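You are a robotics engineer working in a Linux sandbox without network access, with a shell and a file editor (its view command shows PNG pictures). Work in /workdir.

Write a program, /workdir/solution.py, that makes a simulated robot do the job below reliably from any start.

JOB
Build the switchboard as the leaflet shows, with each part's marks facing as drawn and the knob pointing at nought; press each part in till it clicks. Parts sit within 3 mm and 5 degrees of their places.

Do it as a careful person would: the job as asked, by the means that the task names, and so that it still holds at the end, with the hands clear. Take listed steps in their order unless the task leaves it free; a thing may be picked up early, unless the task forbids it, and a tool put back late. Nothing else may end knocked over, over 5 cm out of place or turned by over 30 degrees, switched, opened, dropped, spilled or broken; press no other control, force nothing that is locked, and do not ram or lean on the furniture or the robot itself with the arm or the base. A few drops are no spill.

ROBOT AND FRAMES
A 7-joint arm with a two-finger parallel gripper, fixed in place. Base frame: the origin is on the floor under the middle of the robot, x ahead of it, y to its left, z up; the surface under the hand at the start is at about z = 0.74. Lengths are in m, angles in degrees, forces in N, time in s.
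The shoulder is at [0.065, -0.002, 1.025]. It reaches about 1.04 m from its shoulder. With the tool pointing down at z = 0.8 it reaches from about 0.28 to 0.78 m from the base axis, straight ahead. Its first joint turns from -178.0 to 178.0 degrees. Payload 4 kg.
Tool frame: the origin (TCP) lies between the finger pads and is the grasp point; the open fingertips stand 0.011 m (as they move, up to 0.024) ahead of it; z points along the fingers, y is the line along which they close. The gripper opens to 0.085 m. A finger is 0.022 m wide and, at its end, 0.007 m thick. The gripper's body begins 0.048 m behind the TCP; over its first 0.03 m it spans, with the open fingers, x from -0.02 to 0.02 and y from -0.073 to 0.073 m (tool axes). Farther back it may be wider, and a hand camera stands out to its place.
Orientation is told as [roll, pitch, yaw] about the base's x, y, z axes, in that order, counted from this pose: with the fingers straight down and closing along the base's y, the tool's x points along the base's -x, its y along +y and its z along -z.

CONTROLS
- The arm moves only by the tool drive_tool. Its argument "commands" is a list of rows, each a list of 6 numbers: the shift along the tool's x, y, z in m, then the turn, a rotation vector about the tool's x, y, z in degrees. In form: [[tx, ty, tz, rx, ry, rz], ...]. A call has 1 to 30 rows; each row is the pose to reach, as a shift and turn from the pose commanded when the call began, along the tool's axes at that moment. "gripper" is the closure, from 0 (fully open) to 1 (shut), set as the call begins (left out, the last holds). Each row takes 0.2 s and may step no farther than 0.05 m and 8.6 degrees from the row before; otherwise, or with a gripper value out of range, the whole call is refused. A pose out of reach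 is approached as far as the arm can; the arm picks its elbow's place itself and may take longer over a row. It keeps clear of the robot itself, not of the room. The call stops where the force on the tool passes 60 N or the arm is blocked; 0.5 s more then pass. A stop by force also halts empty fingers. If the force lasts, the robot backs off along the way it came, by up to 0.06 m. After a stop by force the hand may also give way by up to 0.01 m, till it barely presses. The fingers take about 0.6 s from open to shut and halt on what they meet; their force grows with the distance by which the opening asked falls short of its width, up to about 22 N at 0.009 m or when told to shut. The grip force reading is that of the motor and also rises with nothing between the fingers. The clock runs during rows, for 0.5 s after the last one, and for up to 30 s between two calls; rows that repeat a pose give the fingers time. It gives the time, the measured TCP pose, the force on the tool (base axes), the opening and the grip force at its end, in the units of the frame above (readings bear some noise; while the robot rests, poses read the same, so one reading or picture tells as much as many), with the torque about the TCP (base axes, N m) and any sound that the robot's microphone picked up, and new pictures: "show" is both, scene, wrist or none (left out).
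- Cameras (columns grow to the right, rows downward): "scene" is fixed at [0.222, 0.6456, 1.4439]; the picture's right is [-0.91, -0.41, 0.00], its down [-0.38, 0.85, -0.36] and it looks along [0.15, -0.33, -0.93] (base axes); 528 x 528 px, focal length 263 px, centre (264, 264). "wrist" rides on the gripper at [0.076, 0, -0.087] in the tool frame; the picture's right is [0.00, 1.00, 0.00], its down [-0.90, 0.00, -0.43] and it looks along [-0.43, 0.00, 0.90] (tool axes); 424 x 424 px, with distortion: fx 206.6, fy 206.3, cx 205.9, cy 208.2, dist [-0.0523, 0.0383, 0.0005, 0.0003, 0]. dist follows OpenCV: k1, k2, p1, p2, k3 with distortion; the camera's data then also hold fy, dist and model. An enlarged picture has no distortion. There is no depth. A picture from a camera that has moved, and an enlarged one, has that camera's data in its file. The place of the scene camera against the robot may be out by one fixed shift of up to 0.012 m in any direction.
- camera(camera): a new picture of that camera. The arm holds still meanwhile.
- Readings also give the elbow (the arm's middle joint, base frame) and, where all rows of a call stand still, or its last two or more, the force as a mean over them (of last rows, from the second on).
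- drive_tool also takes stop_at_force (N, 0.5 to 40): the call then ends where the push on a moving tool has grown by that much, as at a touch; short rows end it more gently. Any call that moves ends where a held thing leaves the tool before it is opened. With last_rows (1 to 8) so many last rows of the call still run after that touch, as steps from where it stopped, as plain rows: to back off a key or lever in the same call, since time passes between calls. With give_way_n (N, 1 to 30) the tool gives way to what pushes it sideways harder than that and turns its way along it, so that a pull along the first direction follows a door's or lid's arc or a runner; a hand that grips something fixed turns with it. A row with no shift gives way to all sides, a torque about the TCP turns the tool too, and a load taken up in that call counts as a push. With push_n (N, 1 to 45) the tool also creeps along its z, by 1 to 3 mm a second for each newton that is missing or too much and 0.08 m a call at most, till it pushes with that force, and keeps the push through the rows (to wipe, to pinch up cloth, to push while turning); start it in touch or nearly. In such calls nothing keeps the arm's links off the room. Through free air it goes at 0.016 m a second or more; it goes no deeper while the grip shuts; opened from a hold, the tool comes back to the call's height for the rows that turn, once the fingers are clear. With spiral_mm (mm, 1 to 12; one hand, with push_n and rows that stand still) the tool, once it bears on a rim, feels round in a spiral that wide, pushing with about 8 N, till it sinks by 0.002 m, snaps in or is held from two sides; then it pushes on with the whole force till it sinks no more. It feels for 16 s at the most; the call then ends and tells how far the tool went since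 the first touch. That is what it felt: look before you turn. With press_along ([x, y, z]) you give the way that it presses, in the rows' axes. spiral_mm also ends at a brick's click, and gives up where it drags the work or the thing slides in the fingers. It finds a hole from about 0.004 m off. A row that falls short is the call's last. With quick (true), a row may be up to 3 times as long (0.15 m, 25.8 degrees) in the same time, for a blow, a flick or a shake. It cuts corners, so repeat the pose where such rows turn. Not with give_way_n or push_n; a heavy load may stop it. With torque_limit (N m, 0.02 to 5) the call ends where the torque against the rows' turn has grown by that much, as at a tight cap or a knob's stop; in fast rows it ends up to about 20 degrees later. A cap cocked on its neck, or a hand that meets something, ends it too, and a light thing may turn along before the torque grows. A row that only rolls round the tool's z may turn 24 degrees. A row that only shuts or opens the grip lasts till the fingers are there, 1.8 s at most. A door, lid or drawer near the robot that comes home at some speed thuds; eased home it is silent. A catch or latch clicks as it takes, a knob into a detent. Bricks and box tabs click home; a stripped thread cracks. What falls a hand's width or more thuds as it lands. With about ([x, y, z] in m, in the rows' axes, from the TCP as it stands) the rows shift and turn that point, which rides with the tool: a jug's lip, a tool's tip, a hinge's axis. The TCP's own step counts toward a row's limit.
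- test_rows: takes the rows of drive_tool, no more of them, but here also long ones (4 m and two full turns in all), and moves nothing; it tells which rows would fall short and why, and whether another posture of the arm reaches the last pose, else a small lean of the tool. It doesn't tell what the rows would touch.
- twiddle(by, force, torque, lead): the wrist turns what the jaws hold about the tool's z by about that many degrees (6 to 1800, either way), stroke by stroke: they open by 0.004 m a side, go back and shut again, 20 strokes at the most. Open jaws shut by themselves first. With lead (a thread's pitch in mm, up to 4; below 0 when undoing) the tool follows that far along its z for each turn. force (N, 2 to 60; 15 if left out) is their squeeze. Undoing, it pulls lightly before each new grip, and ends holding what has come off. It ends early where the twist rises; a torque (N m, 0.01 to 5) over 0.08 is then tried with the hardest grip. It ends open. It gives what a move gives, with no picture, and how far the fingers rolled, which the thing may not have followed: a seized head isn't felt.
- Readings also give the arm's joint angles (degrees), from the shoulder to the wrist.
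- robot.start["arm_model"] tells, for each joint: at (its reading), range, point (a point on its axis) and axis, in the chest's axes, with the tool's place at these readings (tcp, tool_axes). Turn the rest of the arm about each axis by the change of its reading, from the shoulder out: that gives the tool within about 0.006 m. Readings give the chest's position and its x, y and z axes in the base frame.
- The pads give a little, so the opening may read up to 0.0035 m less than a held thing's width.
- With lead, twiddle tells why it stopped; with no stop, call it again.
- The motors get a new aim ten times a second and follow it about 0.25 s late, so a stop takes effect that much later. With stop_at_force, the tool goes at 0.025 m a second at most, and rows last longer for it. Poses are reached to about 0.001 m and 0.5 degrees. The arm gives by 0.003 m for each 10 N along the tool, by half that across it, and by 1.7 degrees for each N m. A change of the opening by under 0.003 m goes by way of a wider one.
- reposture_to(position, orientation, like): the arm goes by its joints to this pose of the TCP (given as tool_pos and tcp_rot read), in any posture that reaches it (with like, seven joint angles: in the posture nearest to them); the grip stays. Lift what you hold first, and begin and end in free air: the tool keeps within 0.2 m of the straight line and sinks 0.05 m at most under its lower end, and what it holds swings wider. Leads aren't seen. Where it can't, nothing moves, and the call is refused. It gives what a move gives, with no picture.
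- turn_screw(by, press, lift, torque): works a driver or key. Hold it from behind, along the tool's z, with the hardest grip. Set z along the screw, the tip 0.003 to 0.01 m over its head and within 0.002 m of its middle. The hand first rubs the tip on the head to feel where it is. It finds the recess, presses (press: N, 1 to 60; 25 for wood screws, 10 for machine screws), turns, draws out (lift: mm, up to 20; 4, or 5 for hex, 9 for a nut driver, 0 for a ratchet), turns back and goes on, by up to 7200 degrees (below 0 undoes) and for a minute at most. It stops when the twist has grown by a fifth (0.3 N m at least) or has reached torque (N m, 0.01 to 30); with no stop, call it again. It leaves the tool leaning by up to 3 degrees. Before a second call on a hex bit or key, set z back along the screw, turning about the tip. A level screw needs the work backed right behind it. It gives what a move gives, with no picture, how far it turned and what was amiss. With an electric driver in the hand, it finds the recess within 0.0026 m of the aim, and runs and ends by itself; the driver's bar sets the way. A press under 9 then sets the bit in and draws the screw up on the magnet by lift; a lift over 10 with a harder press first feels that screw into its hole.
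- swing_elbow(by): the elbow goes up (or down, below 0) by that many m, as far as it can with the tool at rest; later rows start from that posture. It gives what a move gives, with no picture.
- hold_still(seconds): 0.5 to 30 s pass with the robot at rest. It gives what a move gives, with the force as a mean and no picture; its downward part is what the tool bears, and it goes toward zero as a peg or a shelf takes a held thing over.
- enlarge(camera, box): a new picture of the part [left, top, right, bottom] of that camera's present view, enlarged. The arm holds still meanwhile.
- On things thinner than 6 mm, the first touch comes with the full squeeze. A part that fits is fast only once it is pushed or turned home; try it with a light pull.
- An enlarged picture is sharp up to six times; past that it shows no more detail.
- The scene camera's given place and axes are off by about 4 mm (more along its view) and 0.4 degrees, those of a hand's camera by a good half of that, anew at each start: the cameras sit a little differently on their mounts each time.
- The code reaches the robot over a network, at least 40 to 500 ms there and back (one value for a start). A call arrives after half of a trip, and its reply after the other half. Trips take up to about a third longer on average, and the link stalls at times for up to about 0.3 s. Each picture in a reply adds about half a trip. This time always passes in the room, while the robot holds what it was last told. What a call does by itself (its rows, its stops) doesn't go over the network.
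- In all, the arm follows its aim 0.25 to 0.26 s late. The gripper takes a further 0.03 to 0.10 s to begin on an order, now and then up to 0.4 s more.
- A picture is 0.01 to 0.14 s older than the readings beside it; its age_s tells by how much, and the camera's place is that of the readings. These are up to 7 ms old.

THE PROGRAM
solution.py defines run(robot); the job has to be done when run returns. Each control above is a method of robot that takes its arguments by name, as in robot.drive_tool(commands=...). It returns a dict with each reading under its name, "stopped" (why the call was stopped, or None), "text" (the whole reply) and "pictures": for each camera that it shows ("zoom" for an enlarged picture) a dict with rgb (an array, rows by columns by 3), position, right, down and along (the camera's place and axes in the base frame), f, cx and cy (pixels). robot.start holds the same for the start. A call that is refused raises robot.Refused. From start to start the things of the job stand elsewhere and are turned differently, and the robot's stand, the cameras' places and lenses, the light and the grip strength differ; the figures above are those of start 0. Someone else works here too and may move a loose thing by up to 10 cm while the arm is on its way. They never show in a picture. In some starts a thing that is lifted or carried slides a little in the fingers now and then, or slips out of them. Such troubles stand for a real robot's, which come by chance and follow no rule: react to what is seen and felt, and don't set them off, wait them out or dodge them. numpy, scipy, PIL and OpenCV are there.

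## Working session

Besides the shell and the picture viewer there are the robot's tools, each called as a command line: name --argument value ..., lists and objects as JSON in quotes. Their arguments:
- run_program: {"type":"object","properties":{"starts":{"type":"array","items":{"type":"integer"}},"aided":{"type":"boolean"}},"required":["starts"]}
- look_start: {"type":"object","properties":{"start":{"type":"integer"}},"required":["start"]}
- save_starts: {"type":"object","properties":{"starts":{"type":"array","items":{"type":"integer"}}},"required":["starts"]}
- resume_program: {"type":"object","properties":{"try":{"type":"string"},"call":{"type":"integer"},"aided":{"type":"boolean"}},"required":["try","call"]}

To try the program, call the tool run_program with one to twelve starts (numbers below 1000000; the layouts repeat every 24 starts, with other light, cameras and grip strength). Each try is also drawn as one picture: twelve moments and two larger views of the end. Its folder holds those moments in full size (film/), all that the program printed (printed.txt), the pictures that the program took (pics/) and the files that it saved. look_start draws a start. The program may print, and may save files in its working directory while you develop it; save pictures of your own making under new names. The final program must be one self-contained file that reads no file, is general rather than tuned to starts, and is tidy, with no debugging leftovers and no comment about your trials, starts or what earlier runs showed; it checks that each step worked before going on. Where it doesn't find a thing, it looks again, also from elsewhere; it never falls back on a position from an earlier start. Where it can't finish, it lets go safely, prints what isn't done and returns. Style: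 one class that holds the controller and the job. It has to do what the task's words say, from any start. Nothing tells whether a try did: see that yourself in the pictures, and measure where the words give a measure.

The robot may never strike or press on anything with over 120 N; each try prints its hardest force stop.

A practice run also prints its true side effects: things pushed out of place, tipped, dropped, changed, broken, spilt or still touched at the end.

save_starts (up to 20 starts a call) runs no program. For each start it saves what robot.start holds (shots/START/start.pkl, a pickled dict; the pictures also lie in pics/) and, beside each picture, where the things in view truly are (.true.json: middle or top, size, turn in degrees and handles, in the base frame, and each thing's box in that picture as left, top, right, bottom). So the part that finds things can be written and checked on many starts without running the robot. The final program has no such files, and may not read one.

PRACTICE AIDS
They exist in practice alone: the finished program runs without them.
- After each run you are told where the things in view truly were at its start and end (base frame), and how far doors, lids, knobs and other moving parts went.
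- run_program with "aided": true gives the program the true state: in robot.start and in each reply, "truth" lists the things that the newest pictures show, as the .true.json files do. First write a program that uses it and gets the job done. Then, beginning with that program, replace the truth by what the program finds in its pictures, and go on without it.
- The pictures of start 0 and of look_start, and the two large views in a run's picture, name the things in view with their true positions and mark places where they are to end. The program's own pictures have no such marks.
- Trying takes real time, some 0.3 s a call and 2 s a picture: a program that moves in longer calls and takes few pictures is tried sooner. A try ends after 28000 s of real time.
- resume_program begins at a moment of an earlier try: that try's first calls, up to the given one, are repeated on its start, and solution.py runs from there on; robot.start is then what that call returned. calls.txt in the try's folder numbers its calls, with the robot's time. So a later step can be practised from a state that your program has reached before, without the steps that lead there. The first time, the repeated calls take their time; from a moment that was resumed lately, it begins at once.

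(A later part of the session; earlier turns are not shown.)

```bash
cd /workdir && cat src/2_arm.py src/3_cam.py
```

```text
    # ------------------------------------------------------------------ arm

    def read(self, reply):
        self.reply = reply
        self.tool = shift(*reply["tool_pos"])
        self.tool[:3, :3] = Rotation.from_euler("xyz", reply["tcp_rot"], degrees=True).as_matrix()
        self.tool = self.tool @ TOOL_DOWN
        self.width = reply["grip_width"]
        self.force = np.array(reply["contact_force"])
        self.sounds += [sound for sound in ("snap", "pop", "thud") if sound in str(reply.get("heard"))]
        return reply

    def load_arm_model(self, start):
        model = start["arm_model"]
        chest = shift(*start["chest position"])
        chest[:3, :3] = np.transpose(start["chest axes"])
        axes = np.array(model["axis"]) @ chest[:3, :3].T
        tool = shift(*model["tcp"])
        tool[:3, :3] = Rotation.from_matrix(np.transpose(model["tool_axes"])).as_matrix()
        self.arm = SimpleNamespace(
            at=np.radians(model["at"]), points=apply(chest, model["point"]), tool=chest @ tool,
            axes=axes / np.linalg.norm(axes, axis=1, keepdims=True))
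        self.hub = self.arm.points[0, :2]

    def forward(self, joints):
        """The tool's pose and the Jacobian at these joint angles (radians)."""
        pose, points, axes = np.eye(4), [], []
        for point, axis, angle in zip(self.arm.points, self.arm.axes, joints - self.arm.at):
            points.append(apply(pose, point))
            axes.append(pose[:3, :3] @ axis)
            link = turn(*np.degrees(axis * angle))
            link[:3, 3] = point - link[:3, :3] @ point
            pose = pose @ link
        pose = pose @ self.arm.tool
        return pose, np.vstack([np.cross(axes, pose[:3, 3] - points).T, np.transpose(axes)])

    def posture(self, pose):
        """Elbow-up joint angles (degrees) that reach the pose with room to spare, or None."""
        bearing, _, _, twist, _, _ = self.polar(pose)
        joints = np.radians([bearing, 50, 0, 70, 0, 60, twist])
        weight = np.array([1, 1, 1, 0.3, 0.3, 0.3])
        for _ in range(25):
            now, jacobian = self.forward(joints)
            error = weight * np.r_[pose[:3, 3] - now[:3, 3],
                                   cv2.Rodrigues(pose[:3, :3] @ now[:3, :3].T)[0].ravel()]
            if np.linalg.norm(error) < 0.5 * MM:
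                joints = np.degrees(joints)
                fits = ELBOW[0] < joints[3] < ELBOW[1] and np.all(abs(joints) < JOINT_ROOM)
                return joints if fits else None
            jacobian = weight[:, None] * jacobian
            jacobian[:, 2] *= 0.2
            step = jacobian.T @ np.linalg.solve(jacobian @ jacobian.T + 1e-4 * np.eye(6), error)
            step[2] *= 0.2
            joints = joints + step * min(1.0, 0.4 / abs(step).max())
            joints[3] = max(joints[3], 0.1)
        return None

    def polar(self, pose):
        """A tool pose as bearing, radius, height, twist and lean (sideways, inward).

        At a twist of 0 the hand camera is on the far side and the last joint in mid range.
        """
        x, y = pose[:2, 3] - self.hub
        bearing = np.degrees(np.arctan2(y, x))
        local = turn(z=-bearing) @ pose
        axis = np.cross([0, 0, -1], local[:3, 2])
        lean = np.degrees(axis / np.sinc(np.arccos(np.clip(-local[2, 2], -1, 1)) / np.pi))
        twist = yaw_of(turn(*-lean) @ local)
        return np.array([bearing, np.hypot(x, y), pose[2, 3], twist, lean[0], lean[1]])

    def from_polar(self, bearing, radius, height, twist, sideways, inward):
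        return (shift(*self.hub) @ turn(z=bearing) @ shift(radius, 0, height)
                @ turn(sideways, inward) @ turn(z=twist + 180) @ TOOL_DOWN)

    def drive(self, poses, **options):
        """Runs through tool poses; ends early, with the reply, where a call is stopped."""
        for first in range(0, len(poses), 30):
            chunk = poses[first:first + 30]
            rows = [as_row(inverse(self.aim) @ pose).tolist() for pose in chunk]
            reply = self.read(self.robot.drive_tool(commands=rows, **options))
            self.aim = chunk[-1]
            miss = as_row(inverse(self.aim) @ self.tool)
            if reply["stopped"] or np.linalg.norm(miss[:3]) > 8 * MM or np.linalg.norm(miss[3:]) > 2:
                self.aim = self.tool
            if reply["stopped"]:
                break
        return reply

    @staticmethod
    def leg(start, goal, step=0.04):
        """Poses along the straight line between two tool poses."""
        row = as_row(inverse(start) @ goal)
        count = int(max(np.linalg.norm(row[:3]) / step, np.linalg.norm(row[3:]) / 7.5)) + 1
        return [start @ from_row(row * (i + 1) / count) for i in range(count)]

    def move(self, goal, step=0.04, **options):
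        return self.drive(self.leg(self.aim, goal, step), **options)

    def swing(self, start, goal, hold):
        """Tool poses that carry a part level round the robot, easing in and out, or None."""
        ends = []
        for pose in (start, goal):
            x, y = pose[:2, 3] - self.hub
            bearing = np.degrees(np.arctan2(y, x))
            ends.append([bearing, np.hypot(x, y), pose[2, 3], yaw_of(pose) - bearing])
        first, change = np.array(ends[0]), np.diff(ends, axis=0)[0]
        twist = self.polar(goal @ hold)[3] - self.polar(start @ hold)[3]
        change[3] = twist + wrap(change[3] - twist)
        leans = [as_row(turn(z=-yaw_of(pose)) @ pose)[3:] for pose in (start, goal)]

        def at(share, inward):
            bearing, radius, height, yaw = first + change * share
            return (shift(*self.hub) @ turn(z=bearing) @ shift(radius - inward * np.sin(np.pi * share), 0, height)
                    @ turn(z=yaw) @ turn(*leans[0] + (leans[1] - leans[0]) * share) @ hold)

        for inward in (0, 0.04, 0.08, 0.13, 0.18):
            if all(self.posture(at(share, inward)) is not None for share in np.linspace(0, 1, 9)):
                for count in range(2, 200, 2):
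                    shares = np.arange(count + 1) / count
                    poses = [at(s - 0.7 * np.sin(2 * np.pi * s) / (2 * np.pi), inward) for s in shares]
                    steps = np.array([as_row(inverse(a) @ b) for a, b in zip(poses, poses[1:])])
                    if np.linalg.norm(steps.reshape(-1, 2, 3) / [[0.04], [8.2]], axis=2).max() < 1:
                        return poses[1:]
        return None

    def reposture(self, pose, like=None):
        """Goes by the joints to a pose; this also pins down what the arm is aiming at."""
        like = self.posture(pose) if like is None else like
        if like is None:
            raise Stuck("a pose is out of reach")
        angles = Rotation.from_matrix((pose @ TOOL_DOWN)[:3, :3]).as_euler("xyz", degrees=True)
        self.read(self.robot.reposture_to(position=pose[:3, 3].tolist(), orientation=angles.tolist(),
                                          like=[float(angle) for angle in like]))
        self.aim = self.tool if self.reply["stopped"] else pose

    def settle(self, pose):
        """Goes exactly to a pose close by, keeping the posture."""
        self.reposture(pose, self.reply["joint angles"])

    def rise(self, height=TRAVEL):
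        """Lifts the fingertips straight up to a height over the table."""
        lift = self.table + height - apply(self.aim, [0, 0, TIP[1][0]])[2]
        if lift > 0.01:
            self.move(shift(z=lift) @ self.aim, 0.025)

    def travel(self, pose):
        self.rise()
        self.reposture(pose)

    def open_to(self, width):
        self.drive([self.aim], gripper=float(np.interp(width, *CLOSURE)))
    # ------------------------------------------------------------------ camera

    @staticmethod
    def camera_pose(picture):
        pose = shift(*picture["position"])
        axes = np.transpose([picture["right"], picture["down"], picture["along"]])
        pose[:3, :3] = Rotation.from_matrix(axes).as_matrix()
        return pose

    def look(self, point, radius):
        """An enlarged picture of the hand camera that shows this much round a point."""
        lens = self.robot.start["pictures"]["wrist"]
        size = lens["rgb"].shape[0]
        x, y, depth = apply(inverse(self.tool @ self.mount), point)
        half = int(np.clip(lens["f"] * radius / depth, size / 12 + 1, size / 2))
        left, top = (int(np.clip(centre + lens["f"] * offset / depth - half, 0, size - 2 * half))
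                     for centre, offset in ((lens["cx"], x), (lens["cy"], y)))
        box = [left, top, left + 2 * half, top + 2 * half]
        return self.as_view(self.robot.enlarge(camera="wrist", box=box)["pictures"]["zoom"])

    def as_view(self, picture):
        """A picture with its camera, white-balanced and labelled by colour; 0 marks the gripper."""
        told = self.camera_pose(picture)
        view = SimpleNamespace(told=told, pose=told @ self.mount_error, f=picture["f"],
                               centre=np.array([picture["cx"], picture["cy"]]) - 0.5)
        rgb = np.asarray(picture["rgb"], np.float32)
        hidden = np.zeros(rgb.shape[:2], np.uint8)
        for block in self.gripper_blocks(self.width, 0.7 * MM):
            corners = self.project(view, apply(self.tool, block))
            cv2.fillConvexPoly(hidden, cv2.convexHull(corners.round().astype(np.int32)), 1)
        if self.table_colour is None:
            self.table_colour = np.median(rgb[hidden == 0], axis=0)
        view.rgb = (rgb * (100 * TABLE_TINT / self.table_colour)).astype(np.float32)
        distance = (view.pose[2, 3] - self.table - 0.03) / max(-view.pose[2, 2], 0.3)
        view.labels = self.label(view.rgb, hidden == 0, int(0.007 * view.f / distance) * 2 + 1)
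        return view

    @staticmethod
    def label(rgb, seen, spot):
        """Labels the pixels by colour; prints up to so many pixels wide count as spots."""
        smooth = cv2.GaussianBlur(rgb, (0, 0), 0.6)
        hue, saturation, value = cv2.split(cv2.cvtColor(smooth, cv2.COLOR_RGB2HSV))
        wood = (hue > 12) & (hue < 44) & (saturation > 0.14) & (saturation < 0.42)
        shade = (hue > 12) & (hue < 60) & (saturation > 0.25) & (saturation < 0.68) & (value < 40)
        bare = wood & seen & (hue < 37) & (value < 170)
        shrunk = cv2.resize(np.dstack([value * bare, bare]).astype(np.float32), (53, 53),
                            interpolation=cv2.INTER_AREA)
        total, share = cv2.split(cv2.resize(cv2.GaussianBlur(shrunk, (0, 0), 6), value.shape[::-1]))
        light = value / ((total + 11) / (share + 0.1))
        beige = (hue >= 44) & (hue < 80) & (saturation > 0.13) & (saturation < 0.42) & (value > 40)
        vivid = (saturation > 0.3) & (value > 14)
        labels = np.select(
            [~seen, (wood & (light < 1.4)) | shade, beige, vivid & ((hue < 12) | (hue > 330)),
             vivid & (hue < 31), vivid & (hue < 70), vivid & (hue < 170), vivid & (hue < 260),
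             light > 1.2],
            [0, TABLE, BEIGE, RED, ORANGE, YELLOW, GREEN, BLUE, WHITE], DARK)
        grey = smooth.mean(axis=2)
        face = cv2.morphologyEx(grey, cv2.MORPH_CLOSE, np.ones((spot, spot), np.uint8))
        printed = seen & (grey < 0.72 * face) & (face / value.clip(1) * light > 1.1)
        tinged = seen & (hue > 190) & (hue < 300) & (saturation > 0.08)
        return (np.where(printed, labels & ~WHITE | SPOT, labels) | TINGE * tinged).astype(np.uint16)

    @staticmethod
    def project(view, points, camera=None):
        local = apply(inverse(view.pose if camera is None else camera), points)
        return view.centre + view.f * local[..., :2] / np.maximum(local[..., 2:], 1e-3)

    def viewpoint(self, point, distance, twist=0.0, sideways=0.0, outward=0.0):
        """A tool pose from which the camera looks down on a point, clear of the fingers."""
        x, y = point[:2] - self.hub
        sight = np.array([-np.sin(SIGHT), 0, np.cos(SIGHT)])
        for lean in np.arange(outward, 60, 4):
            pose = self.from_polar(np.degrees(np.arctan2(y, x)), 0, 0, twist, sideways, -lean)
            pose[:3, 3] = point - pose[:3, :3] @ (distance * sight + self.mount[:3, 3])
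            if self.posture(pose) is not None:
                return pose
        return None

    # ------------------------------------------------------------------ recognising parts

    def likeness(self, view, name, centres, yaws, base=np.eye(4)):
        """How well the colours fit a part at each centre and yaw (in the base given), 0 to 1."""
        camera = inverse(view.pose) @ base
        middles = apply(camera, centres).astype(np.float32)[:, None, None]
        turns = np.array([camera[:3, :3] @ turn(z=yaw)[:3, :3] for yaw in yaws], np.float32)
        labels = np.pad(view.labels, 1)
        product = np.ones((len(centres), len(yaws)), np.float32)
        for colours, points, need in KINDS[name].patches:
            local = middles + np.einsum("yij,pj->ypi", turns, points)
            column, row = (np.clip(local[..., axis] / local[..., 2] * view.f + view.centre[axis] + 1.5,
                                   0, len(labels) - 1).astype(np.int32) for axis in (0, 1))
            shown = labels[row, column]
            seen = np.count_nonzero(shown, axis=2)
            share = np.count_nonzero(shown & colours, axis=2) / np.maximum(seen, 0.6 * len(points))
            product *= 0.8 * np.minimum(share / need, 1) + 0.2 * share
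        return product

    def match(self, view, name, centres, pitch, base=np.eye(4), least=0.5):
        """Where such parts show near these centres, which are a pitch apart: (score, pose) each."""
        part = KINDS[name]
        yaw_step = np.degrees(1.3 * pitch / (np.hypot(*part.size[:2]) / 2))
        yaws = np.arange(0, part.symmetry, yaw_step)
        found = []
        if len(centres) == 0:
            return found
        scores = np.vstack([self.likeness(view, name, centres[i:i + 400], yaws, base)
                            for i in range(0, len(centres), 400)])
        while scores.max() > 0.3 * least and len(found) < 12:
            at, turned = np.unravel_index(scores.argmax(), scores.shape)
            scores[np.linalg.norm(centres - centres[at], axis=1) < 0.7 * min(part.size[:2])] = 0
            near = self.lattice(centres[at], 1.4 * pitch, pitch / 3)
            near_yaws = yaws[turned] + yaw_step * np.linspace(-1.5, 1.5, 10)
            fine = self.likeness(view, name, near, near_yaws, base)
            places, turns = np.nonzero(fine > 0.97 * fine.max())
            pose = base @ shift(*near[places].mean(axis=0)) @ turn(z=near_yaws[turns].mean())
            found.append((float(fine.max()), pose))
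        return sorted((hit for hit in found if hit[0] > least), key=lambda hit: -hit[0])

    @staticmethod
    def lattice(centre, radius, pitch):
        steps = pitch * np.arange(-int(radius / pitch), int(radius / pitch) + 1)
        x, y = np.meshgrid(steps, steps)
        return centre + np.c_[x.ravel(), y.ravel(), np.zeros(x.size)]

    def labels_at(self, view, points):
        column, row = np.moveaxis(np.clip(self.project(view, points) + 1.5, 0, len(view.labels) + 1), -1, 0)
        return np.pad(view.labels, 1)[row.astype(int), column.astype(int)]

    def detect(self, view, name, centre, radius, least=0.5):
        """All parts of a kind that stand within a radius of a point, at its height."""
        size = KINDS[name].size
        large = size[0] > 0.1
        pitch = (5 if large else 2) * MM
        centres = self.lattice(centre, radius, pitch)
        top = centres + [0, 0, min(size[2], 35 * MM) - 2 * MM]
        if large:
            keep = (self.labels_at(view, top) & (WHITE | BEIGE if name == "box" else WHITE | DARK)) > 0
        else:
            keep = self.labels_at(view, top) > TABLE
            centres, top = centres[keep], top[keep]
            ring = self.labels_at(view, top[:, None] + disc(np.hypot(*size[:2]) / 2 / MM + 6, -8))
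            keep = np.count_nonzero(ring & TABLE, axis=1) >= 6
        return self.match(view, name, centres[keep], pitch, least=least)

    @staticmethod
    def gripper_blocks(opening, margin=0.0):
        """The gripper as blocks, each given by its eight corners in the tool frame."""
        tip, gap = np.interp(opening, *TIP), opening / 2
        spans = [((-half, half), (side * gap, side * (gap + thick)), (tip - end, tip - begin))
                 for begin, end, half, thick in FINGER for side in (-1, 1)]
        spans.append(((-0.02, 0.02), (-0.073, 0.073), (-0.078, -0.048)))
        return [np.array(np.meshgrid(*((min(span) - margin, max(span) + margin) for span in block)))
                .reshape(3, -1).T for block in spans]
```

```bash
cd /workdir && cat src/4_fit.py src/5_find.py
```

```text
    # ------------------------------------------------------------------ measuring by edges

    def trace(self, view, outline, pose, reach):
        """Seeks an outline's edge within reach (mm) of where the pose puts it.

        Gives the points that are in sight, the pixel found for each, the edge's normal there
        (scaled to turn pixels into mm) and whether an edge was found.
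        """
        sight = apply(inverse(pose), view.pose[:3, 3]) - outline.points
        facing = np.sum(sight * outline.outward, axis=1) / sight[:, 2]
        wall = facing * min(outline.depth, 1.0)
        plain = (wall < 0.3 * MM) | ((wall > 1.5 * MM) & np.isfinite(outline.depth))
        points = (outline.points - np.outer(wall > 0.3 * MM, [0, 0, min(outline.depth, 1.0)]))[plain]
        pixels = self.project(view, apply(pose, points))
        along, outward = (self.project(view, apply(pose, points + MM * way[plain])) - pixels
                          for way in (outline.along, outline.outward))
        along /= np.linalg.norm(along, axis=1, keepdims=True)
        normal = along[:, ::-1] * [1, -1]
        normal *= np.sign(np.sum(normal * outward, axis=1, keepdims=True))
        scale = view.f * MM / apply(inverse(view.pose) @ pose, points)[:, 2]
        span = reach * scale.mean() + 2 if len(points) else 2
        steps = np.arange(-int(2 * span), int(2 * span) + 1) / 2
        lines = pixels[:, None] + normal[:, None] * steps[:, None]
        column, row = np.moveaxis(np.clip(lines + 1.5, 0, len(view.labels) + 1).astype(int), -1, 0)
        shown = np.pad(view.labels, 1)[row, column] > 0
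        image = cv2.GaussianBlur(view.rgb @ outline.channel.astype(np.float32), (0, 0), 0.8)
        profile = sum(map_coordinates(image, (lines + side * along[:, None]).T[::-1], order=1, mode="nearest").T
                      for side in (-1.5, 0, 1.5)) / 3
        fall = np.pad(profile[:, :-4] - profile[:, 4:], ((0, 0), (2, 2))) * shown
        peak = np.clip((fall * (1 - 0.5 * (steps / span) ** 2)).argmax(axis=1), 2, len(steps) - 3)
        before, at, after = (fall[np.arange(len(peak)), peak + side] for side in (-2, 0, 2))
        offset = steps[peak] + np.clip(0.5 * (before - after) / np.minimum(before - 2 * at + after, -1e-6), -1, 1)
        found = (at > 3) & (before > 0) & (after > 0) & (at >= np.maximum(before, after))
        keep = shown[:, len(steps) // 2 - 3:len(steps) // 2 + 4].all(axis=1)
        return (points[keep], (pixels + normal * offset[:, None])[keep],
                (normal / scale[:, None])[keep], found[keep])

    def fit(self, views, name, pose, slack, reaches=(2.5, 1.2, 0.6), mount_slack=(0,) * 6):
        """Fits a part's edges to pictures; gives its pose and the share of the edges that agree.

        The slack tells how far the pose may be out, as a row in the part's own axes; with a mount
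        slack the error of the camera's mount is fitted too.
        """
        slack = np.r_[slack, mount_slack]
        free = np.nonzero(slack)[0]
        middle = shift(z=0.8 * KINDS[name].size[2])
        mount_error = self.mount_error

        def unpack(guess):
            row = np.zeros(12)
            row[free] = guess * slack[free]
            return pose @ middle @ from_row(row[:6]) @ inverse(middle), mount_error @ from_row(row[6:])

        def misses(guess):
            placed, error = unpack(guess)
            return np.concatenate([
                np.sum((self.project(view, apply(placed, points), view.told @ error) - pixels) * normal, 1)[found]
                for view, (points, pixels, normal, found) in traces])

        guess = np.zeros(len(free))
        for reach in reaches:
            placed, error = unpack(guess)
            for view in views:
                view.pose = view.told @ error
            traces = [(view, [np.concatenate(part) for part in zip(*(
                self.trace(view, outline, placed, reach) for outline in KINDS[name].edges))]) for view in views]
            guess = least_squares(lambda guess: np.r_[misses(guess), 0.15 * guess], guess, loss="soft_l1"
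                                  if reach > 2 else "cauchy", f_scale=0.25 * reach, max_nfev=25).x
        placed, self.mount_error = unpack(guess)
        sought = sum(len(points) for _, (points, *_) in traces)
        pixel = np.median(np.concatenate([np.linalg.norm(normal, axis=1) for _, (_, _, normal, _) in traces]))
        return placed, np.count_nonzero(abs(misses(guess)) < 0.35 + 0.4 * pixel) / max(sought, 20)

    # ------------------------------------------------------------------ finding things

    def view_from_above(self, point, distance, radius):
        pose = self.viewpoint(point, distance)
        if pose is None:
            return None
        self.travel(pose)
        return self.look(point, radius)

    def find_box(self):
        for bearing in (15, -35, 65, -85, 115):
            point = apply(shift(*self.hub, self.table) @ turn(z=bearing), [0.56, 0, 0])
            view = self.view_from_above(point, 0.5, 0.45)
            for _, pose in self.detect(view, "box", point, 0.5, 0.25)[:2]:
                if self.measure_box(pose):
                    return
        raise Stuck("the box was not found")

    def measure_box(self, pose):
        """Fits the box's place and the error of the camera's mount to views from several sides."""
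        middle = apply(pose, [0, 0, 0.03])
        views = [self.view_from_above(middle, 0.3, 0.16)]
        if views[0] is None:
            return False
        pose, share = self.fit(views, "box", pose, (0.01, 0.01, 0.01, 0, 0, 3), (15, 8, 4, 2))
        if share < 0.4:
            return False
        for distance, twist, sideways, outward in ((0.28, 0, 28, 4), (0.28, 0, -28, 4), (0.28, 0, 0, 30)):
            self.travel(self.viewpoint(middle, distance, twist, sideways, outward))
            views.append(self.look(middle, 0.16))
        for twist in (-90, 90):
            self.travel(self.from_polar(*self.polar(shift(*middle) @ TOOL_DOWN)[:2], self.table + 0.14, twist, 0, 0))
            views.append(self.look(middle, 0.14))
        pose, share = self.fit(views, "box", shift(z=self.table - pose[2, 3]) @ pose, (0.01, 0.01, 0.002, 0, 0, 3),
                               (8, 4, 2.5, 1, 0.6), (3 * MM, 3 * MM, 3 * MM, 0.4, 0.4, 0.4))
        seats = [self.labels_at(views[0], apply(pose, spread(rect(26, 9, 7, x), 40)[0])) for x in (-50, 50)]
        green, blue = ([np.count_nonzero(seat & colour) for seat in seats] for colour in (GREEN, BLUE))
        if share < 0.6 or min(max(green), max(blue)) < 8:
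            self.mount_error = np.eye(4)
            return False
        self.board = pose if green[0] + blue[1] > green[1] + blue[0] else pose @ turn(z=180)
        self.table = pose[2, 3]
        return True

    def survey(self):
        for x, y in SURVEY:
            point = apply(self.board, [x, y, 0])
            view = self.view_from_above(point, 0.4, 0.22)
            if view is not None:
                self.notice(view, point, 0.22)

    def in_sight(self, view, name, pose):
        size = KINDS[name].size / MM
        outline = spread(rect(size[0] / 2 + 2, size[1] / 2 + 2, min(size[2], 35)), 24)[0]
        return np.mean(self.labels_at(view, apply(pose, outline)) > 0) > (0.6 if size[0] > 100 else 0.95)

    @staticmethod
    def gap_to(name, pose, points):
        """How far points lie outside a part's footprint."""
        local = apply(inverse(pose), points)[..., :2]
        if name == "knob":
            return np.linalg.norm(local, axis=-1) - KINDS[name].size[0] / 2
        beyond = abs(local) - KINDS[name].size[:2] / 2
        return np.linalg.norm(beyond.clip(0), axis=-1) + beyond.max(axis=-1).clip(None, 0)

    def overlap(self, one, other):
        return min(self.gap_to(a.name, a.pose, b.pose[:3, 3]) for a, b in ((one, other), (other, one))) < 3 * MM

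    def notice(self, view, centre, radius):
        """Brings the list of loose parts up to date with what a picture shows round a point."""
        seen = []
        for name in KINDS.keys() - {"box"}:
            for score, pose in self.detect(view, name, centre, radius):
                if self.in_sight(view, name, pose) and self.gap_to("box", self.board, pose[:3, 3]) > 0:
                    pose, share = self.fit([view], name, pose, (3 * MM, 3 * MM, 0, 0, 0, 5))
                    seen.append(SimpleNamespace(name=name, pose=pose, score=score * share))
        fresh = []
        for part in sorted(seen, key=lambda part: -part.score - (part.name == "frame")):
            if part.score > 0.3 and not any(self.overlap(part, other) for other in fresh):
                fresh.append(part)
        for old in self.loose:
            rivals = [part for part in fresh if self.overlap(old, part)]
            covered = (self.in_sight(view, old.name, old.pose)
                       and abs(old.pose[:2, 3] - centre[:2]).max() < radius - 0.01)
            if all(part.name != old.name and part.score < old.score for part in rivals) and not covered:
                fresh = [part for part in fresh if not any(part is rival for rival in rivals)] + [old]
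        self.loose = fresh
```

```bash
cd /workdir && cat src/6_plan.py src/7_job.py; cat dev/log.py dev/build.sh dev/off.py
```

```text
    # ------------------------------------------------------------------ choosing a grip

    @staticmethod
    def hold_of(way, tilt, flip):
        """The tool's pose in a part's frame for a grip that leans about the closing line."""
        lean = turn(y=tilt)
        across, back = np.meshgrid(np.linspace(-11, 11, 12), np.linspace(0, 30, 31))
        pad = apply(lean, MM * np.c_[across.ravel(), np.zeros(back.size), back.ravel()])
        height = way.low - pad[:, 2].min()
        middle = pad[pad[:, 2] + height < way.top, 0].mean()
        return (way.place @ shift(-middle, 0, height) @ lean @ turn(z=flip) @ TOOL_DOWN
                @ shift(z=-np.interp(way.width, *TIP)))

    def clearance(self, tool, opening, part):
        """The least gap between the gripper, on its way down to a pose, and the things about."""
        steps = np.linspace(0, 1, 4)
        mix = np.array(np.meshgrid(steps, steps, steps)).reshape(3, -1).T
        points = apply(tool, np.vstack([block.min(axis=0) + mix * np.ptp(block, axis=0)
                                        for block in self.gripper_blocks(opening)]))
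        things = [(other.name, other.pose, other.pose[2, 3] + KINDS[other.name].size[2])
                  for other in self.loose if other is not part]
        if part.pose[2, 3] < self.table + 0.02:
            things.append(("box", self.board, self.table + 0.065))
        return min([self.gap_to(name, pose, points[points[:, 2] < top + 2 * MM]).min(initial=1.0)
                    for name, pose, top in things] + [1.0])

    def raised(self, pose, height):
        """A pose lifted or lowered to a height over the table."""
        return shift(z=self.table + height - pose[2, 3]) @ pose

    def grasps(self, part, final):
        """The grasps that reach a part, best first; final ones also serve to press it in."""
        found = []
        for rank, way in enumerate(GRIPS[part.name]):
            if final and way.tilt is None:
                continue
            for flip, side in ((0, 1), (0, -1), (180, 1), (180, -1)):
                for tilt in range(0 if side > 0 else 4, (way.tilt if final else 56) + 1, 4):
                    hold = self.hold_of(way, side * tilt, flip)
                    tool = part.pose @ hold
                    _, _, _, twist, _, inward = self.polar(tool)
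                    if tilt > 30 and inward < 0 and abs(twist) > 100:
                        break
                    if self.posture(self.raised(part.pose, TRAVEL - way.low) @ hold) is None:
                        continue
                    if self.posture(tool) is None:
                        continue
                    for play in (7 * MM, 5 * MM, 3 * MM):
                        gap = self.clearance(tool, way.width + 2 * play, part)
                        if gap > 3 * MM:
                            break
                    cost = tilt / 8 + (abs(twist) / 140) ** 4 + 0.05 * rank
                    if gap > 0.5 * MM:
                        found.append(SimpleNamespace(way=way, hold=hold, opening=way.width + 2 * play,
                                                     cost=cost + max(0, 8 - (gap + play) / MM)))
                        if gap > 3 * MM:
                            break
        return sorted(found, key=lambda grasp: grasp.cost)

    def can_carry(self, part, goal, grasp):
        return (self.posture(goal @ grasp.hold) is not None and self.swing(
            self.raised(part.pose, CARRIED), self.raised(goal, CARRIED), grasp.hold) is not None)

    def alike(self, name, pose):
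        return [pose @ turn(z=yaw) for yaw in range(0, 360, KINDS[name].symmetry)]

    def plan_fitting(self, part, seat):
        """A grasp that takes a part straight to its seat, with that seat, or None."""
        for grasp in self.grasps(part, final=True):
            twist = self.polar(part.pose @ grasp.hold)[3]
            goals = self.alike(part.name, seat)
            for goal in sorted(goals, key=lambda goal: abs(self.polar(goal @ grasp.hold)[3] - twist)):
                if self.can_carry(part, goal, grasp):
                    return grasp, goal
        return None

    def plan_staging(self, part, spot, seat):
        """A grasp that brings a part to a spot, turned so that it can be fitted from there."""
        bearings = [self.polar(shift(*point) @ TOOL_DOWN)[0] for point in (part.pose[:3, 3], spot)]
        for grasp in self.grasps(part, final=False):
            for extra in (0, 30, -30, 60, -60):
                goal = shift(*spot) @ turn(z=yaw_of(part.pose) + bearings[1] - bearings[0] + extra)
                if part.name == "frame" and abs(wrap(yaw_of(goal) - yaw_of(self.board), 180)) < 20:
                    continue
                staged = SimpleNamespace(name=part.name, pose=goal)
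                if self.can_carry(part, goal, grasp) and self.plan_fitting(staged, seat):
                    return grasp, goal
        return None

    def free_spots(self, part):
        """Spots within easy reach with room for a part and the fingers, nearest first."""
        room = np.hypot(*KINDS[part.name].size[:2]) / 2 + 0.03
        spots = apply(self.board, self.lattice(np.zeros(3), 0.48, 0.015))
        radius = np.linalg.norm(spots[:, :2] - self.hub, axis=1)
        spots = spots[(radius > 0.4) & (radius < 0.66) & (apply(inverse(self.board), spots)[:, 1] < 0.18)
                      & (apply(inverse(self.board), spots)[:, 1] > room - 0.38)]
        gaps = np.min([self.gap_to(other.name, other.pose, spots) for other in self.loose if other is not part]
                      + [self.gap_to("box", self.board, spots) - 0.03], axis=0)
        cost = np.linalg.norm(spots - part.pose[:3, 3], axis=1) + 20 * (room - gaps).clip(0)
        chosen = []
        for spot in spots[np.argsort(cost)][:400]:
            if all(np.linalg.norm(spot - other) > 0.05 for other in chosen):
                chosen.append(spot)
        return chosen[:6], room

    def is_bare(self, spot, radius):
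        view = self.view_from_above(spot, max(0.25, 2 * radius), radius + 0.06)
        if view is None:
            return False
        self.notice(view, spot, radius + 0.06)
        points = self.lattice(spot, radius, radius / 10)
        points = points[np.linalg.norm(points - spot, axis=1) < radius]
        return np.mean(self.labels_at(view, points) & TABLE > 0) > 0.96

    # ------------------------------------------------------------------ handling parts

    def hover(self, part, grasp):
        """Goes over a part and looks whether it and its neighbours still stand as planned for."""
        self.travel(self.raised(part.pose, TRAVEL - grasp.way.low) @ grasp.hold)
        self.open_to(grasp.opening)
        if part.pose[2, 3] > self.table + 0.02:
            return part
        radius = 0.08 + KINDS[part.name].size[0] / 2
        self.notice(self.look(part.pose[:3, 3], radius), part.pose[:3, 3], radius)
        for now in self.loose:
            turned = wrap(yaw_of(now.pose) - yaw_of(part.pose), KINDS[part.name].symmetry)
            if now.name == part.name and np.linalg.norm(now.pose[:3, 3] - part.pose[:3, 3]) < 6 * MM and abs(turned) < 8:
                now.pose = shift(*now.pose[:3, 3]) @ turn(z=yaw_of(part.pose) + turned)
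                if self.clearance(now.pose @ grasp.hold, grasp.opening, now) > 0:
                    return now
        return None

    def close_look(self, name, pose):
        size = KINDS[name].size
        return self.look(apply(pose, [0, 0, 0.7 * size[2]]), np.hypot(*size[:2]) / 2 + 0.015)

    def take(self, part, grasp):
        """Grasps and lifts a part; gives the tool's pose in the part's frame, or None."""
        part = self.hover(part, grasp)
        if part is None:
            log("  hover failed")
            return None
        poise = shift(z=max(self.table + POISED - part.pose[2, 3] - grasp.way.low, 0.02))
        self.settle(poise @ part.pose @ grasp.hold)
        view = self.close_look(part.name, part.pose)
        pose, share = self.fit([view], part.name, part.pose, (3 * MM, 3 * MM, 0, 0, 0, 4), (4, 2, 1, 0.6))
        log("  pre", inverse(part.pose) @ pose, share, keep=(view, part.name, pose))
        if share < 0.45:
            return None
        part.pose = pose
        if self.move(shift(z=3 * MM) @ pose @ grasp.hold, 0.005, stop_at_force=5)["stopped"]:
            log("  blocked")
            return None
        self.settle(pose @ grasp.hold)
        self.drive([self.aim], gripper=1.0)
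        log("  grip", inverse(pose) @ self.tool @ inverse(grasp.hold), self.width - grasp.way.width)
        if abs(self.width - grasp.way.width) > 3 * MM:
            self.open_to(grasp.opening)
            return None
        slip = as_row(inverse(grasp.hold) @ inverse(pose) @ self.tool)
        hold = grasp.hold @ from_row(slip * [1, 0, 1, 0, 1, 0])
        self.loose = [other for other in self.loose if other is not part]
        self.move(self.raised(pose, CARRIED) @ hold, 0.02)
        return hold

    def carry(self, goal, hold):
        path = self.swing(self.aim @ inverse(hold), self.raised(goal, CARRIED), hold)
        if path is None:
            raise Stuck("no way to carry a part")
        self.drive(path)

    def check_hold(self, name, hold):
        """Measures how a part sits in the fingers; gives the hold as it is now, or None."""
        pose = self.tool @ inverse(hold)
        view = self.close_look(name, pose)
        now, share = self.fit([view], name, pose, (3 * MM, 3 * MM, 0, 0, 0, 1))
        full, full_share = self.fit([view], name, pose, (3 * MM, 3 * MM, 3 * MM, 2, 4, 1))
        log("  hand", inverse(pose) @ now, share, inverse(pose) @ full, full_share, keep=(view, name, pose))
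        return hold

    def press_in(self, name, seat, hold, height):
        """Lowers the part in the hand into its seat; tells whether it clicked in."""
        for _ in range(3):
            self.settle(self.raised(seat, height) @ hold)
            hold = self.check_hold(name, hold)
            self.sounds.clear()
            self.move(shift(z=-6 * MM) @ seat @ hold, 0.004, stop_at_force=8)
            log("  touch", inverse(seat) @ self.tool @ inverse(hold), self.sounds)
            if "snap" not in self.sounds:
                self.drive([self.aim] * 6, push_n=12, spiral_mm=3)
                log("  SPIRAL", inverse(seat) @ self.tool @ inverse(hold), self.sounds)
            if "snap" in self.sounds:
                return True
            self.move(self.raised(seat, height) @ hold, 0.01)
        return False

    def let_go(self):
        self.open_to(self.width + 7 * MM)
        self.rise()

    def set_down(self, name, goal, hold):
        self.settle(shift(z=0.015) @ goal @ hold)
        hold = self.check_hold(name, hold)
        self.move(shift(z=-6 * MM) @ goal @ hold, 0.003, stop_at_force=3)
        log("  down", inverse(goal) @ self.tool @ inverse(hold))
        self.let_go()
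        self.loose.append(SimpleNamespace(name=name, pose=goal, score=1.0))

    def bring_near(self, part, seat):
        """Moves a part that cannot be fitted from where it stands to a better spot."""
        spots, room = self.free_spots(part)
        if part.name == "frame":
            spots = [apply(self.board, [0, 0, KINDS["box"].size[2]])]
        for spot in spots:
            plan = self.plan_staging(part, spot, seat)
            if plan and (part.name == "frame" or self.is_bare(spot, room - 0.01)):
                grasp, goal = plan
                log(" stage", self.polar(part.pose @ grasp.hold).round(2), grasp.way.width)
                hold = self.take(part, grasp)
                if hold is not None:
                    self.carry(goal, hold)
                    self.set_down(part.name, goal, hold)
                return
        raise Stuck(f"the {part.name} is out of reach")

    # ------------------------------------------------------------------ the job

    def install(self, name, seat, height):
        for _ in range(8):
            parts = [part for part in self.loose if part.name == name]
            if not parts:
                self.survey()
                continue
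            part = max(parts, key=lambda part: min(part.score, 0.6) - 0.1 * self.polar(part.pose @ TOOL_DOWN)[1])
            plan = self.plan_fitting(part, seat)
            if plan is None:
                self.bring_near(part, seat)
                continue
            grasp, goal = plan
            log(name, self.reply["clock"], part.score, self.polar(part.pose @ grasp.hold).round(2))
            hold = self.take(part, grasp)
            if hold is None:
                continue
            self.carry(goal, hold)
            if self.press_in(name, goal, hold, height):
                self.let_go()
                return
            raise Stuck(f"the {name} does not click in")
        raise Stuck(f"the {name} could not be taken")

    def build(self):
        self.find_box()
        log("box", self.board, self.mount_error)
        self.survey()
        log([(part.name[:6], round(part.score, 2)) for part in self.loose])
        for name, place, height in STEPS:
            self.install(name, self.board @ shift(*MM * np.array(place)), height * MM)


def run(robot):
    Switchboard(robot).build()


_KEPT=[]
def log(*items, keep=None):
    import pickle
    out=[]
    for x in items:
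        if isinstance(x,np.ndarray) and x.shape==(4,4): out.append('['+' '.join('%.1f'%v for v in as_row(x)*[1e3,1e3,1e3,1,1,1])+']')
        elif isinstance(x,float): out.append('%.3g'%x)
        else: out.append(str(x))
    with open('log.txt','a') as f: f.write(' '.join(out)+'\n')
    if keep:
        v=keep[0]; _KEPT.append(1)
        pickle.dump((items[0].strip(),dict(vars(v),rgb=v.rgb.astype('f2')),*keep[1:]),open('keep%03d.pkl'%len(_KEPT),'wb'))
cd /workdir; cat src/*.py dev/log.py $1 > solution.py; python3 -m py_compile solution.py
"""offline helpers: build a Switchboard without robot, load views of a run"""
import glob,json,pickle,sys,re
from PIL import Image
exec(''.join(open(f).read() for f in sorted(glob.glob('/workdir/src/*.py'))))
def log(*a,**k): pass
def board(start):
    return Switchboard(SimpleNamespace(start=pickle.load(open(f'/workdir/shots/{start%24}/start.pkl','rb'))))
def view(s,f,width=0.085):
    c=json.load(open(f[:-4]+'.json')); c['rgb']=np.array(Image.open(f).convert('RGB'))
    s.tool=s.camera_pose(c)@inverse(s.mount); s.width=width
    return s.as_view(c)
def truth(start):
    return json.load(open(f'/workdir/shots/{start%24}/pics/000_scene.true.json'))['things']
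PAL=np.array([[110,80,50],[255,255,255],[0,0,0],[255,0,0],[255,128,0],[255,255,0],[0,200,0],[0,80,255],[170,190,140],[255,0,255]],'u1')
def labelpic(v): return np.where((v.labels&SPOT>0)[...,None]&(v.labels&(TABLE|DARK|BEIGE)>0)[...,None]|(v.labels==SPOT)[...,None],np.array([0,255,255],'u1'),PAL[np.log2(np.maximum(v.labels&ANY,1)).astype(int)+9*(v.labels==0)])
def grid(ims,cols,sz,out='/workdir/dev/a.png'):
    ims=[cv2.resize(np.clip(i,0,255).astype('u1'),(sz,sz),interpolation=cv2.INTER_AREA) for i in ims]
    ims+=[ims[0]*0]*(-len(ims)%cols)
    Image.fromarray(np.vstack([np.hstack(ims[i:i+cols]) for i in range(0,len(ims),cols)])).save(out)
def overlay(s,v,name,pose,reach=1.0,k=2,gain=1.3):
    im=cv2.resize(np.clip(v.rgb*gain,0,255).astype('u1'),None,fx=k,fy=k,interpolation=cv2.INTER_CUBIC)
    for o in KINDS[name].edges:
        P,px,n,f=s.trace(v,o,pose,reach); uv=s.project(v,apply(pose,P)); r=abs(((uv-px)*n).sum(1))
        for p,ff,rr in zip(uv,f,r): cv2.circle(im,tuple(((p+.5)*k-.5).round().astype(int)),2,(0,255,0) if ff and rr<0.4 else (255,255,0) if ff else (255,0,0),-1)
    return im
def kept(d):
    out=[]
    for f in sorted(glob.glob(d+'/keep*.pkl')):
        tag,v,name,pose=pickle.load(open(f,'rb'))[:4]; v=SimpleNamespace(**v); v.rgb=v.rgb.astype('f4'); out.append((tag,v,name,pose))
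    return out
def kfit(s,v,name,pose,slack,reaches=(2.5,1.2,0.6)):
    s.mount_error=inverse(v.told)@v.pose; return s.fit([v],name,pose,slack,reaches)
def mm(T): return np.round(as_row(T)*[1e3,1e3,1e3,1,1,1],2)
```

View /workdir/dev/leaflet.png

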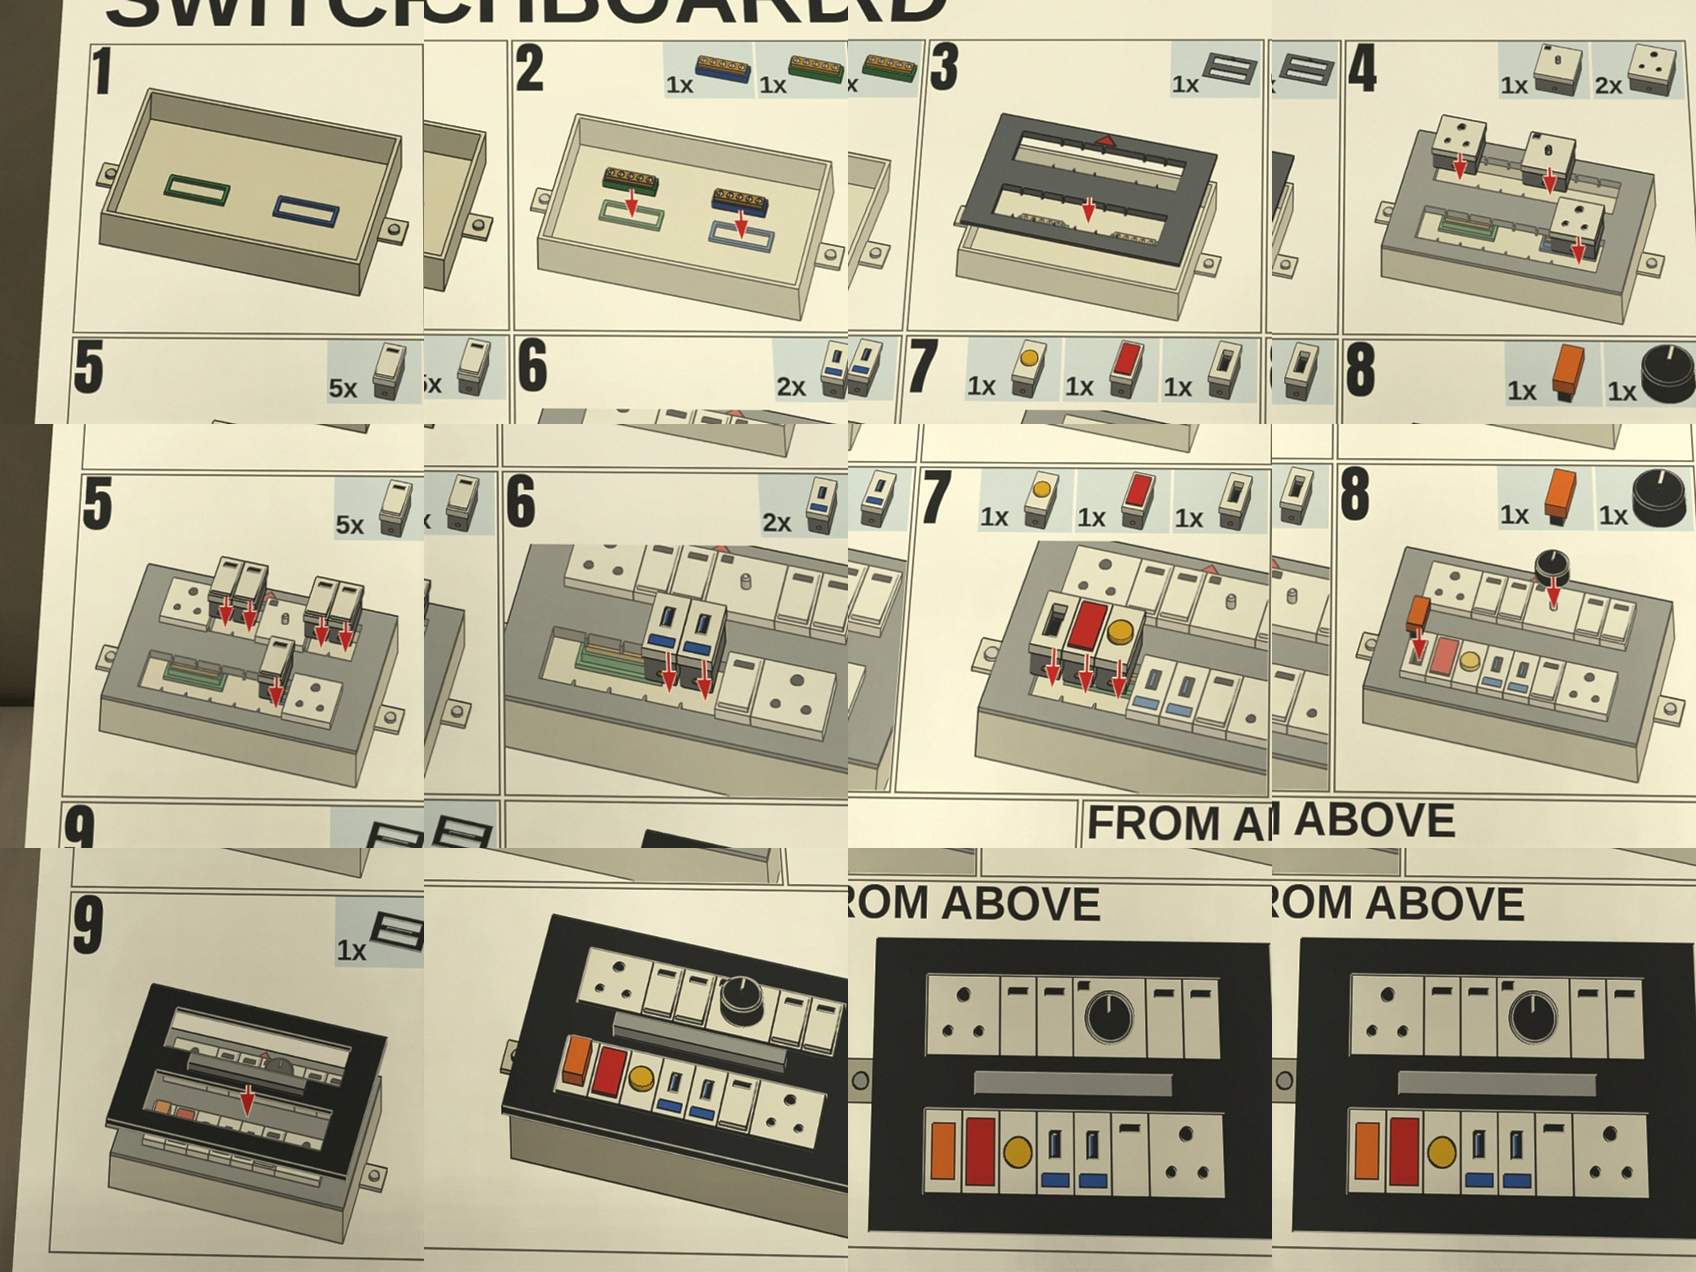

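```bash
cd /workdir && ls runs shots/10 shots/10/pics dev; cat dev/sub.py; cat dev/t7.py; cat dev/x.py; ls runs/018_start11 runs/011_*
```

```text
dev:
a.png
b.png
build.sh
cal.py
e1.py
e2.py
e3.py
e4.py
g.py
geo.py
leaflet.png
lib.py
log.py
m0.png
m1.png
m10.npy
mm.py
mont.py
off.py
sub.py
summ.py
summ2.py
t.py
t2.py
t3.py
t4.py
t5.py
t6.py
t7.py
t8.py
x.py

runs:
002_start1
004_start10
005_start10
006_start10
007_start10
008_start10
009_start10
010_start0
010_start2
011_start0
011_start11
011_start13
011_start19
011_start20
011_start22
011_start4
011_start6
012_start10
013_start10
014_start10
015_start10
016_start10
017_start10
018_start11
018_start4

shots/10:
pics
start.pkl

shots/10/pics:
000_scene.json
000_scene.png
000_scene.true.json
000_wrist.json
000_wrist.png
000_wrist.true.json
def sub(f,a,b):
    f='/workdir/'+f; s=open(f).read(); assert s.count(a)>=1,(f,a); open(f,'w').write(s.replace(a,b))
exec(open('dev/off.py').read())
import time
NM={'green earth terminal':'green terminal','blue neutral terminal':'blue terminal','grid frame':'frame','socket module':'socket','rocker switch':'rocker','fan regulator':'regulator','red indicator':'indicator','usb module':'usb','regulator knob':'knob'}
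for st,B in ((10,(0.6446,-0.1004,-90)),(20,(0.598,0.385,-45)),(11,(0.6944,-0.1003,-90))):
    s=board(st); s.board=shift(B[0],B[1],0.74)@turn(z=B[2])
    s.loose=[SimpleNamespace(name=NM.get(t['name'],t['name']),pose=shift(*t['centre'][:2],0.74)@turn(z=t['yaw']),score=1) for t in truth(st)]
    out=[]
    for name,place,h in STEPS:
        c=[p for p in s.loose if p.name==name]
        if not c: continue
        p=c[0]; seat=s.board@shift(*MM*np.array(place)); t0=time.time(); pl=s.plan_fitting(p,seat); tag=''
        if pl is None:
            spots,room=s.free_spots(p); tag='STAGE'
            pl=s.plan_staging(p,apply(s.board,[0,0,.045]) if name=='frame' else spots[0],seat)
        out.append('%s %s r%.2f %s %.1fs'%(name[:6],tag,s.polar(p.pose@TOOL_DOWN)[1],None if pl is None else s.polar(p.pose@pl[0].hold)[3:].round(),time.time()-t0))
        s.loose=[q for q in s.loose if q is not p]
    print(st,'; '.join(out))

GW=([0,0.0214,0.0344,0.0473,0.0604,0.0853],[1,.75,.6,.45,.3,0])
def G(w): return float(np.interp(w,*GW))
B10=shift(0.6446,-0.1004,0.74)@turn(z=-90.23)
STD=('clock','tool_pos','tcp_rot','contact_force','moment','grip_width','grip_force','joint angles','elbow','chest','joints allow','mean force')
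def extra(r): return ' | '.join(l[:int(45 if 'changed by as' in l else 200)] for l in r['text'].split('\n') if l.strip() and not l.startswith(STD))
def rep(s,tag,P=None,hold=None):
    r=s.reply
    e=as_row(inverse(P)@s.tool@inverse(hold))*[1e3,1e3,1e3,1,1,1] if P is not None else ''
    print(tag,'t%.1f'%r['clock'],' '.join('%.1f'%v for v in e),'F',' '.join('%.1f'%v for v in s.force@(P[:3,:3] if P is not None else np.eye(3))),'w%.1f'%(s.width*1e3),extra(r))
def boot(robot,start=10):
    import pickle
    if 'arm_model' in robot.start and robot.start['clock']<0.01: return Switchboard(robot)
    now=robot.start; st=pickle.load(open('/workdir/shots/%d/start.pkl'%start,'rb'))
    s=Switchboard(SimpleNamespace(start=st)); s.robot=robot; robot.start=st; s.read(now); s.aim=s.tool; return s
def mk(s,P,goal,tipz,w,x=0,y=0,tilt=0,cy=0):
    best=None
    for flip in (0,180):
        h=shift(x,y,tipz+0.011*abs(np.sin(np.radians(tilt))))@turn(z=cy)@turn(y=tilt)@turn(z=flip)@TOOL_DOWN@shift(z=-np.interp(w,*TIP))
        if s.posture(P@h) is None or s.posture(goal@h) is None: continue
        c=abs(s.polar(P@h)[3])
        if best is None or c<best[0]: best=(c,h)
    return best[1]
def up(T,h): return shift(z=h)@T
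def pick(s,P,h,w,look=0.05,gap=0.014):
    s.drive(s.arc(s.aim,up(P@h,0.10)),gripper=G(w+gap))
    s.reposture(up(P@h,0.03)); rep(s,' pre',P,h)
    if look: s.look(apply(P,[0,0,0.02]),look)
    s.move(P@h,0.01,stop_at_force=8); rep(s,' down',P,h)
    s.drive([s.aim],gripper=1.0)
    h=inverse(P)@s.tool; h[1,3]=0
    s.move(up(s.aim,0.11),0.025)
    return h
def over(s,goal,h,z,r=0.04):
    s.drive(s.arc(s.aim,up(goal@h,0.10)))
    s.reposture(up(goal@h,z)); rep(s,' over',goal,h)
    s.look(apply(s.tool@inverse(h),[0,0,0.02]),r)
def steps(s,goal,h,zs):
    for z in zs:
        s.move(goal@shift(z=z*MM)@h,0.004); rep(s,'  z%.0f'%z,goal,h)
        if s.force[2]>25 or 'snap' in s.reply.get('heard',''): break
def leave(s,w):
    s.drive([s.aim],gripper=G(w+0.008)); s.move(up(s.aim,0.09),0.03)
runs/011_start0:
box.npy
calls.txt
film
film.png
pics
printed.txt
solution.py

runs/011_start11:
box.npy
calls.txt
film
film.png
pics
printed.txt
solution.py

runs/011_start13:
box.npy
calls.txt
film
film.png
pics
printed.txt
solution.py

runs/011_start19:
box.npy
calls.txt
film
film.png
pics
printed.txt
solution.py

runs/011_start20:
box.npy
calls.txt
film
film.png
pics
printed.txt
solution.py

runs/011_start22:
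box.npy
calls.txt
film
film.png
pics
printed.txt
solution.py

runs/011_start4:
box.npy
calls.txt
film
film.png
pics
printed.txt
solution.py

runs/011_start6:
box.npy
calls.txt
film
film.png
pics
printed.txt
solution.py

runs/018_start11:
calls.txt
film
film.png
keep001.pkl
keep002.pkl
keep003.pkl
keep004.pkl
keep005.pkl
keep006.pkl
keep007.pkl
keep008.pkl
keep009.pkl
keep010.pkl
keep011.pkl
keep012.pkl
keep013.pkl
keep014.pkl
keep015.pkl
keep016.pkl
keep017.pkl
keep018.pkl
keep019.pkl
keep020.pkl
keep021.pkl
keep022.pkl
keep023.pkl
keep024.pkl
keep025.pkl
keep026.pkl
keep027.pkl
keep028.pkl
keep029.pkl
keep030.pkl
keep031.pkl
keep032.pkl
keep033.pkl
keep034.pkl
keep035.pkl
keep036.pkl
keep037.pkl
keep038.pkl
keep039.pkl
keep040.pkl
keep041.pkl
keep042.pkl
keep043.pkl
keep044.pkl
keep045.pkl
keep046.pkl
keep047.pkl
keep048.pkl
keep049.pkl
keep050.pkl
keep051.pkl
keep052.pkl
keep053.pkl
keep054.pkl
keep055.pkl
keep056.pkl
keep057.pkl
keep058.pkl
keep059.pkl
keep060.pkl
keep061.pkl
log.txt
pics
printed.txt
solution.py
state.pkl
```

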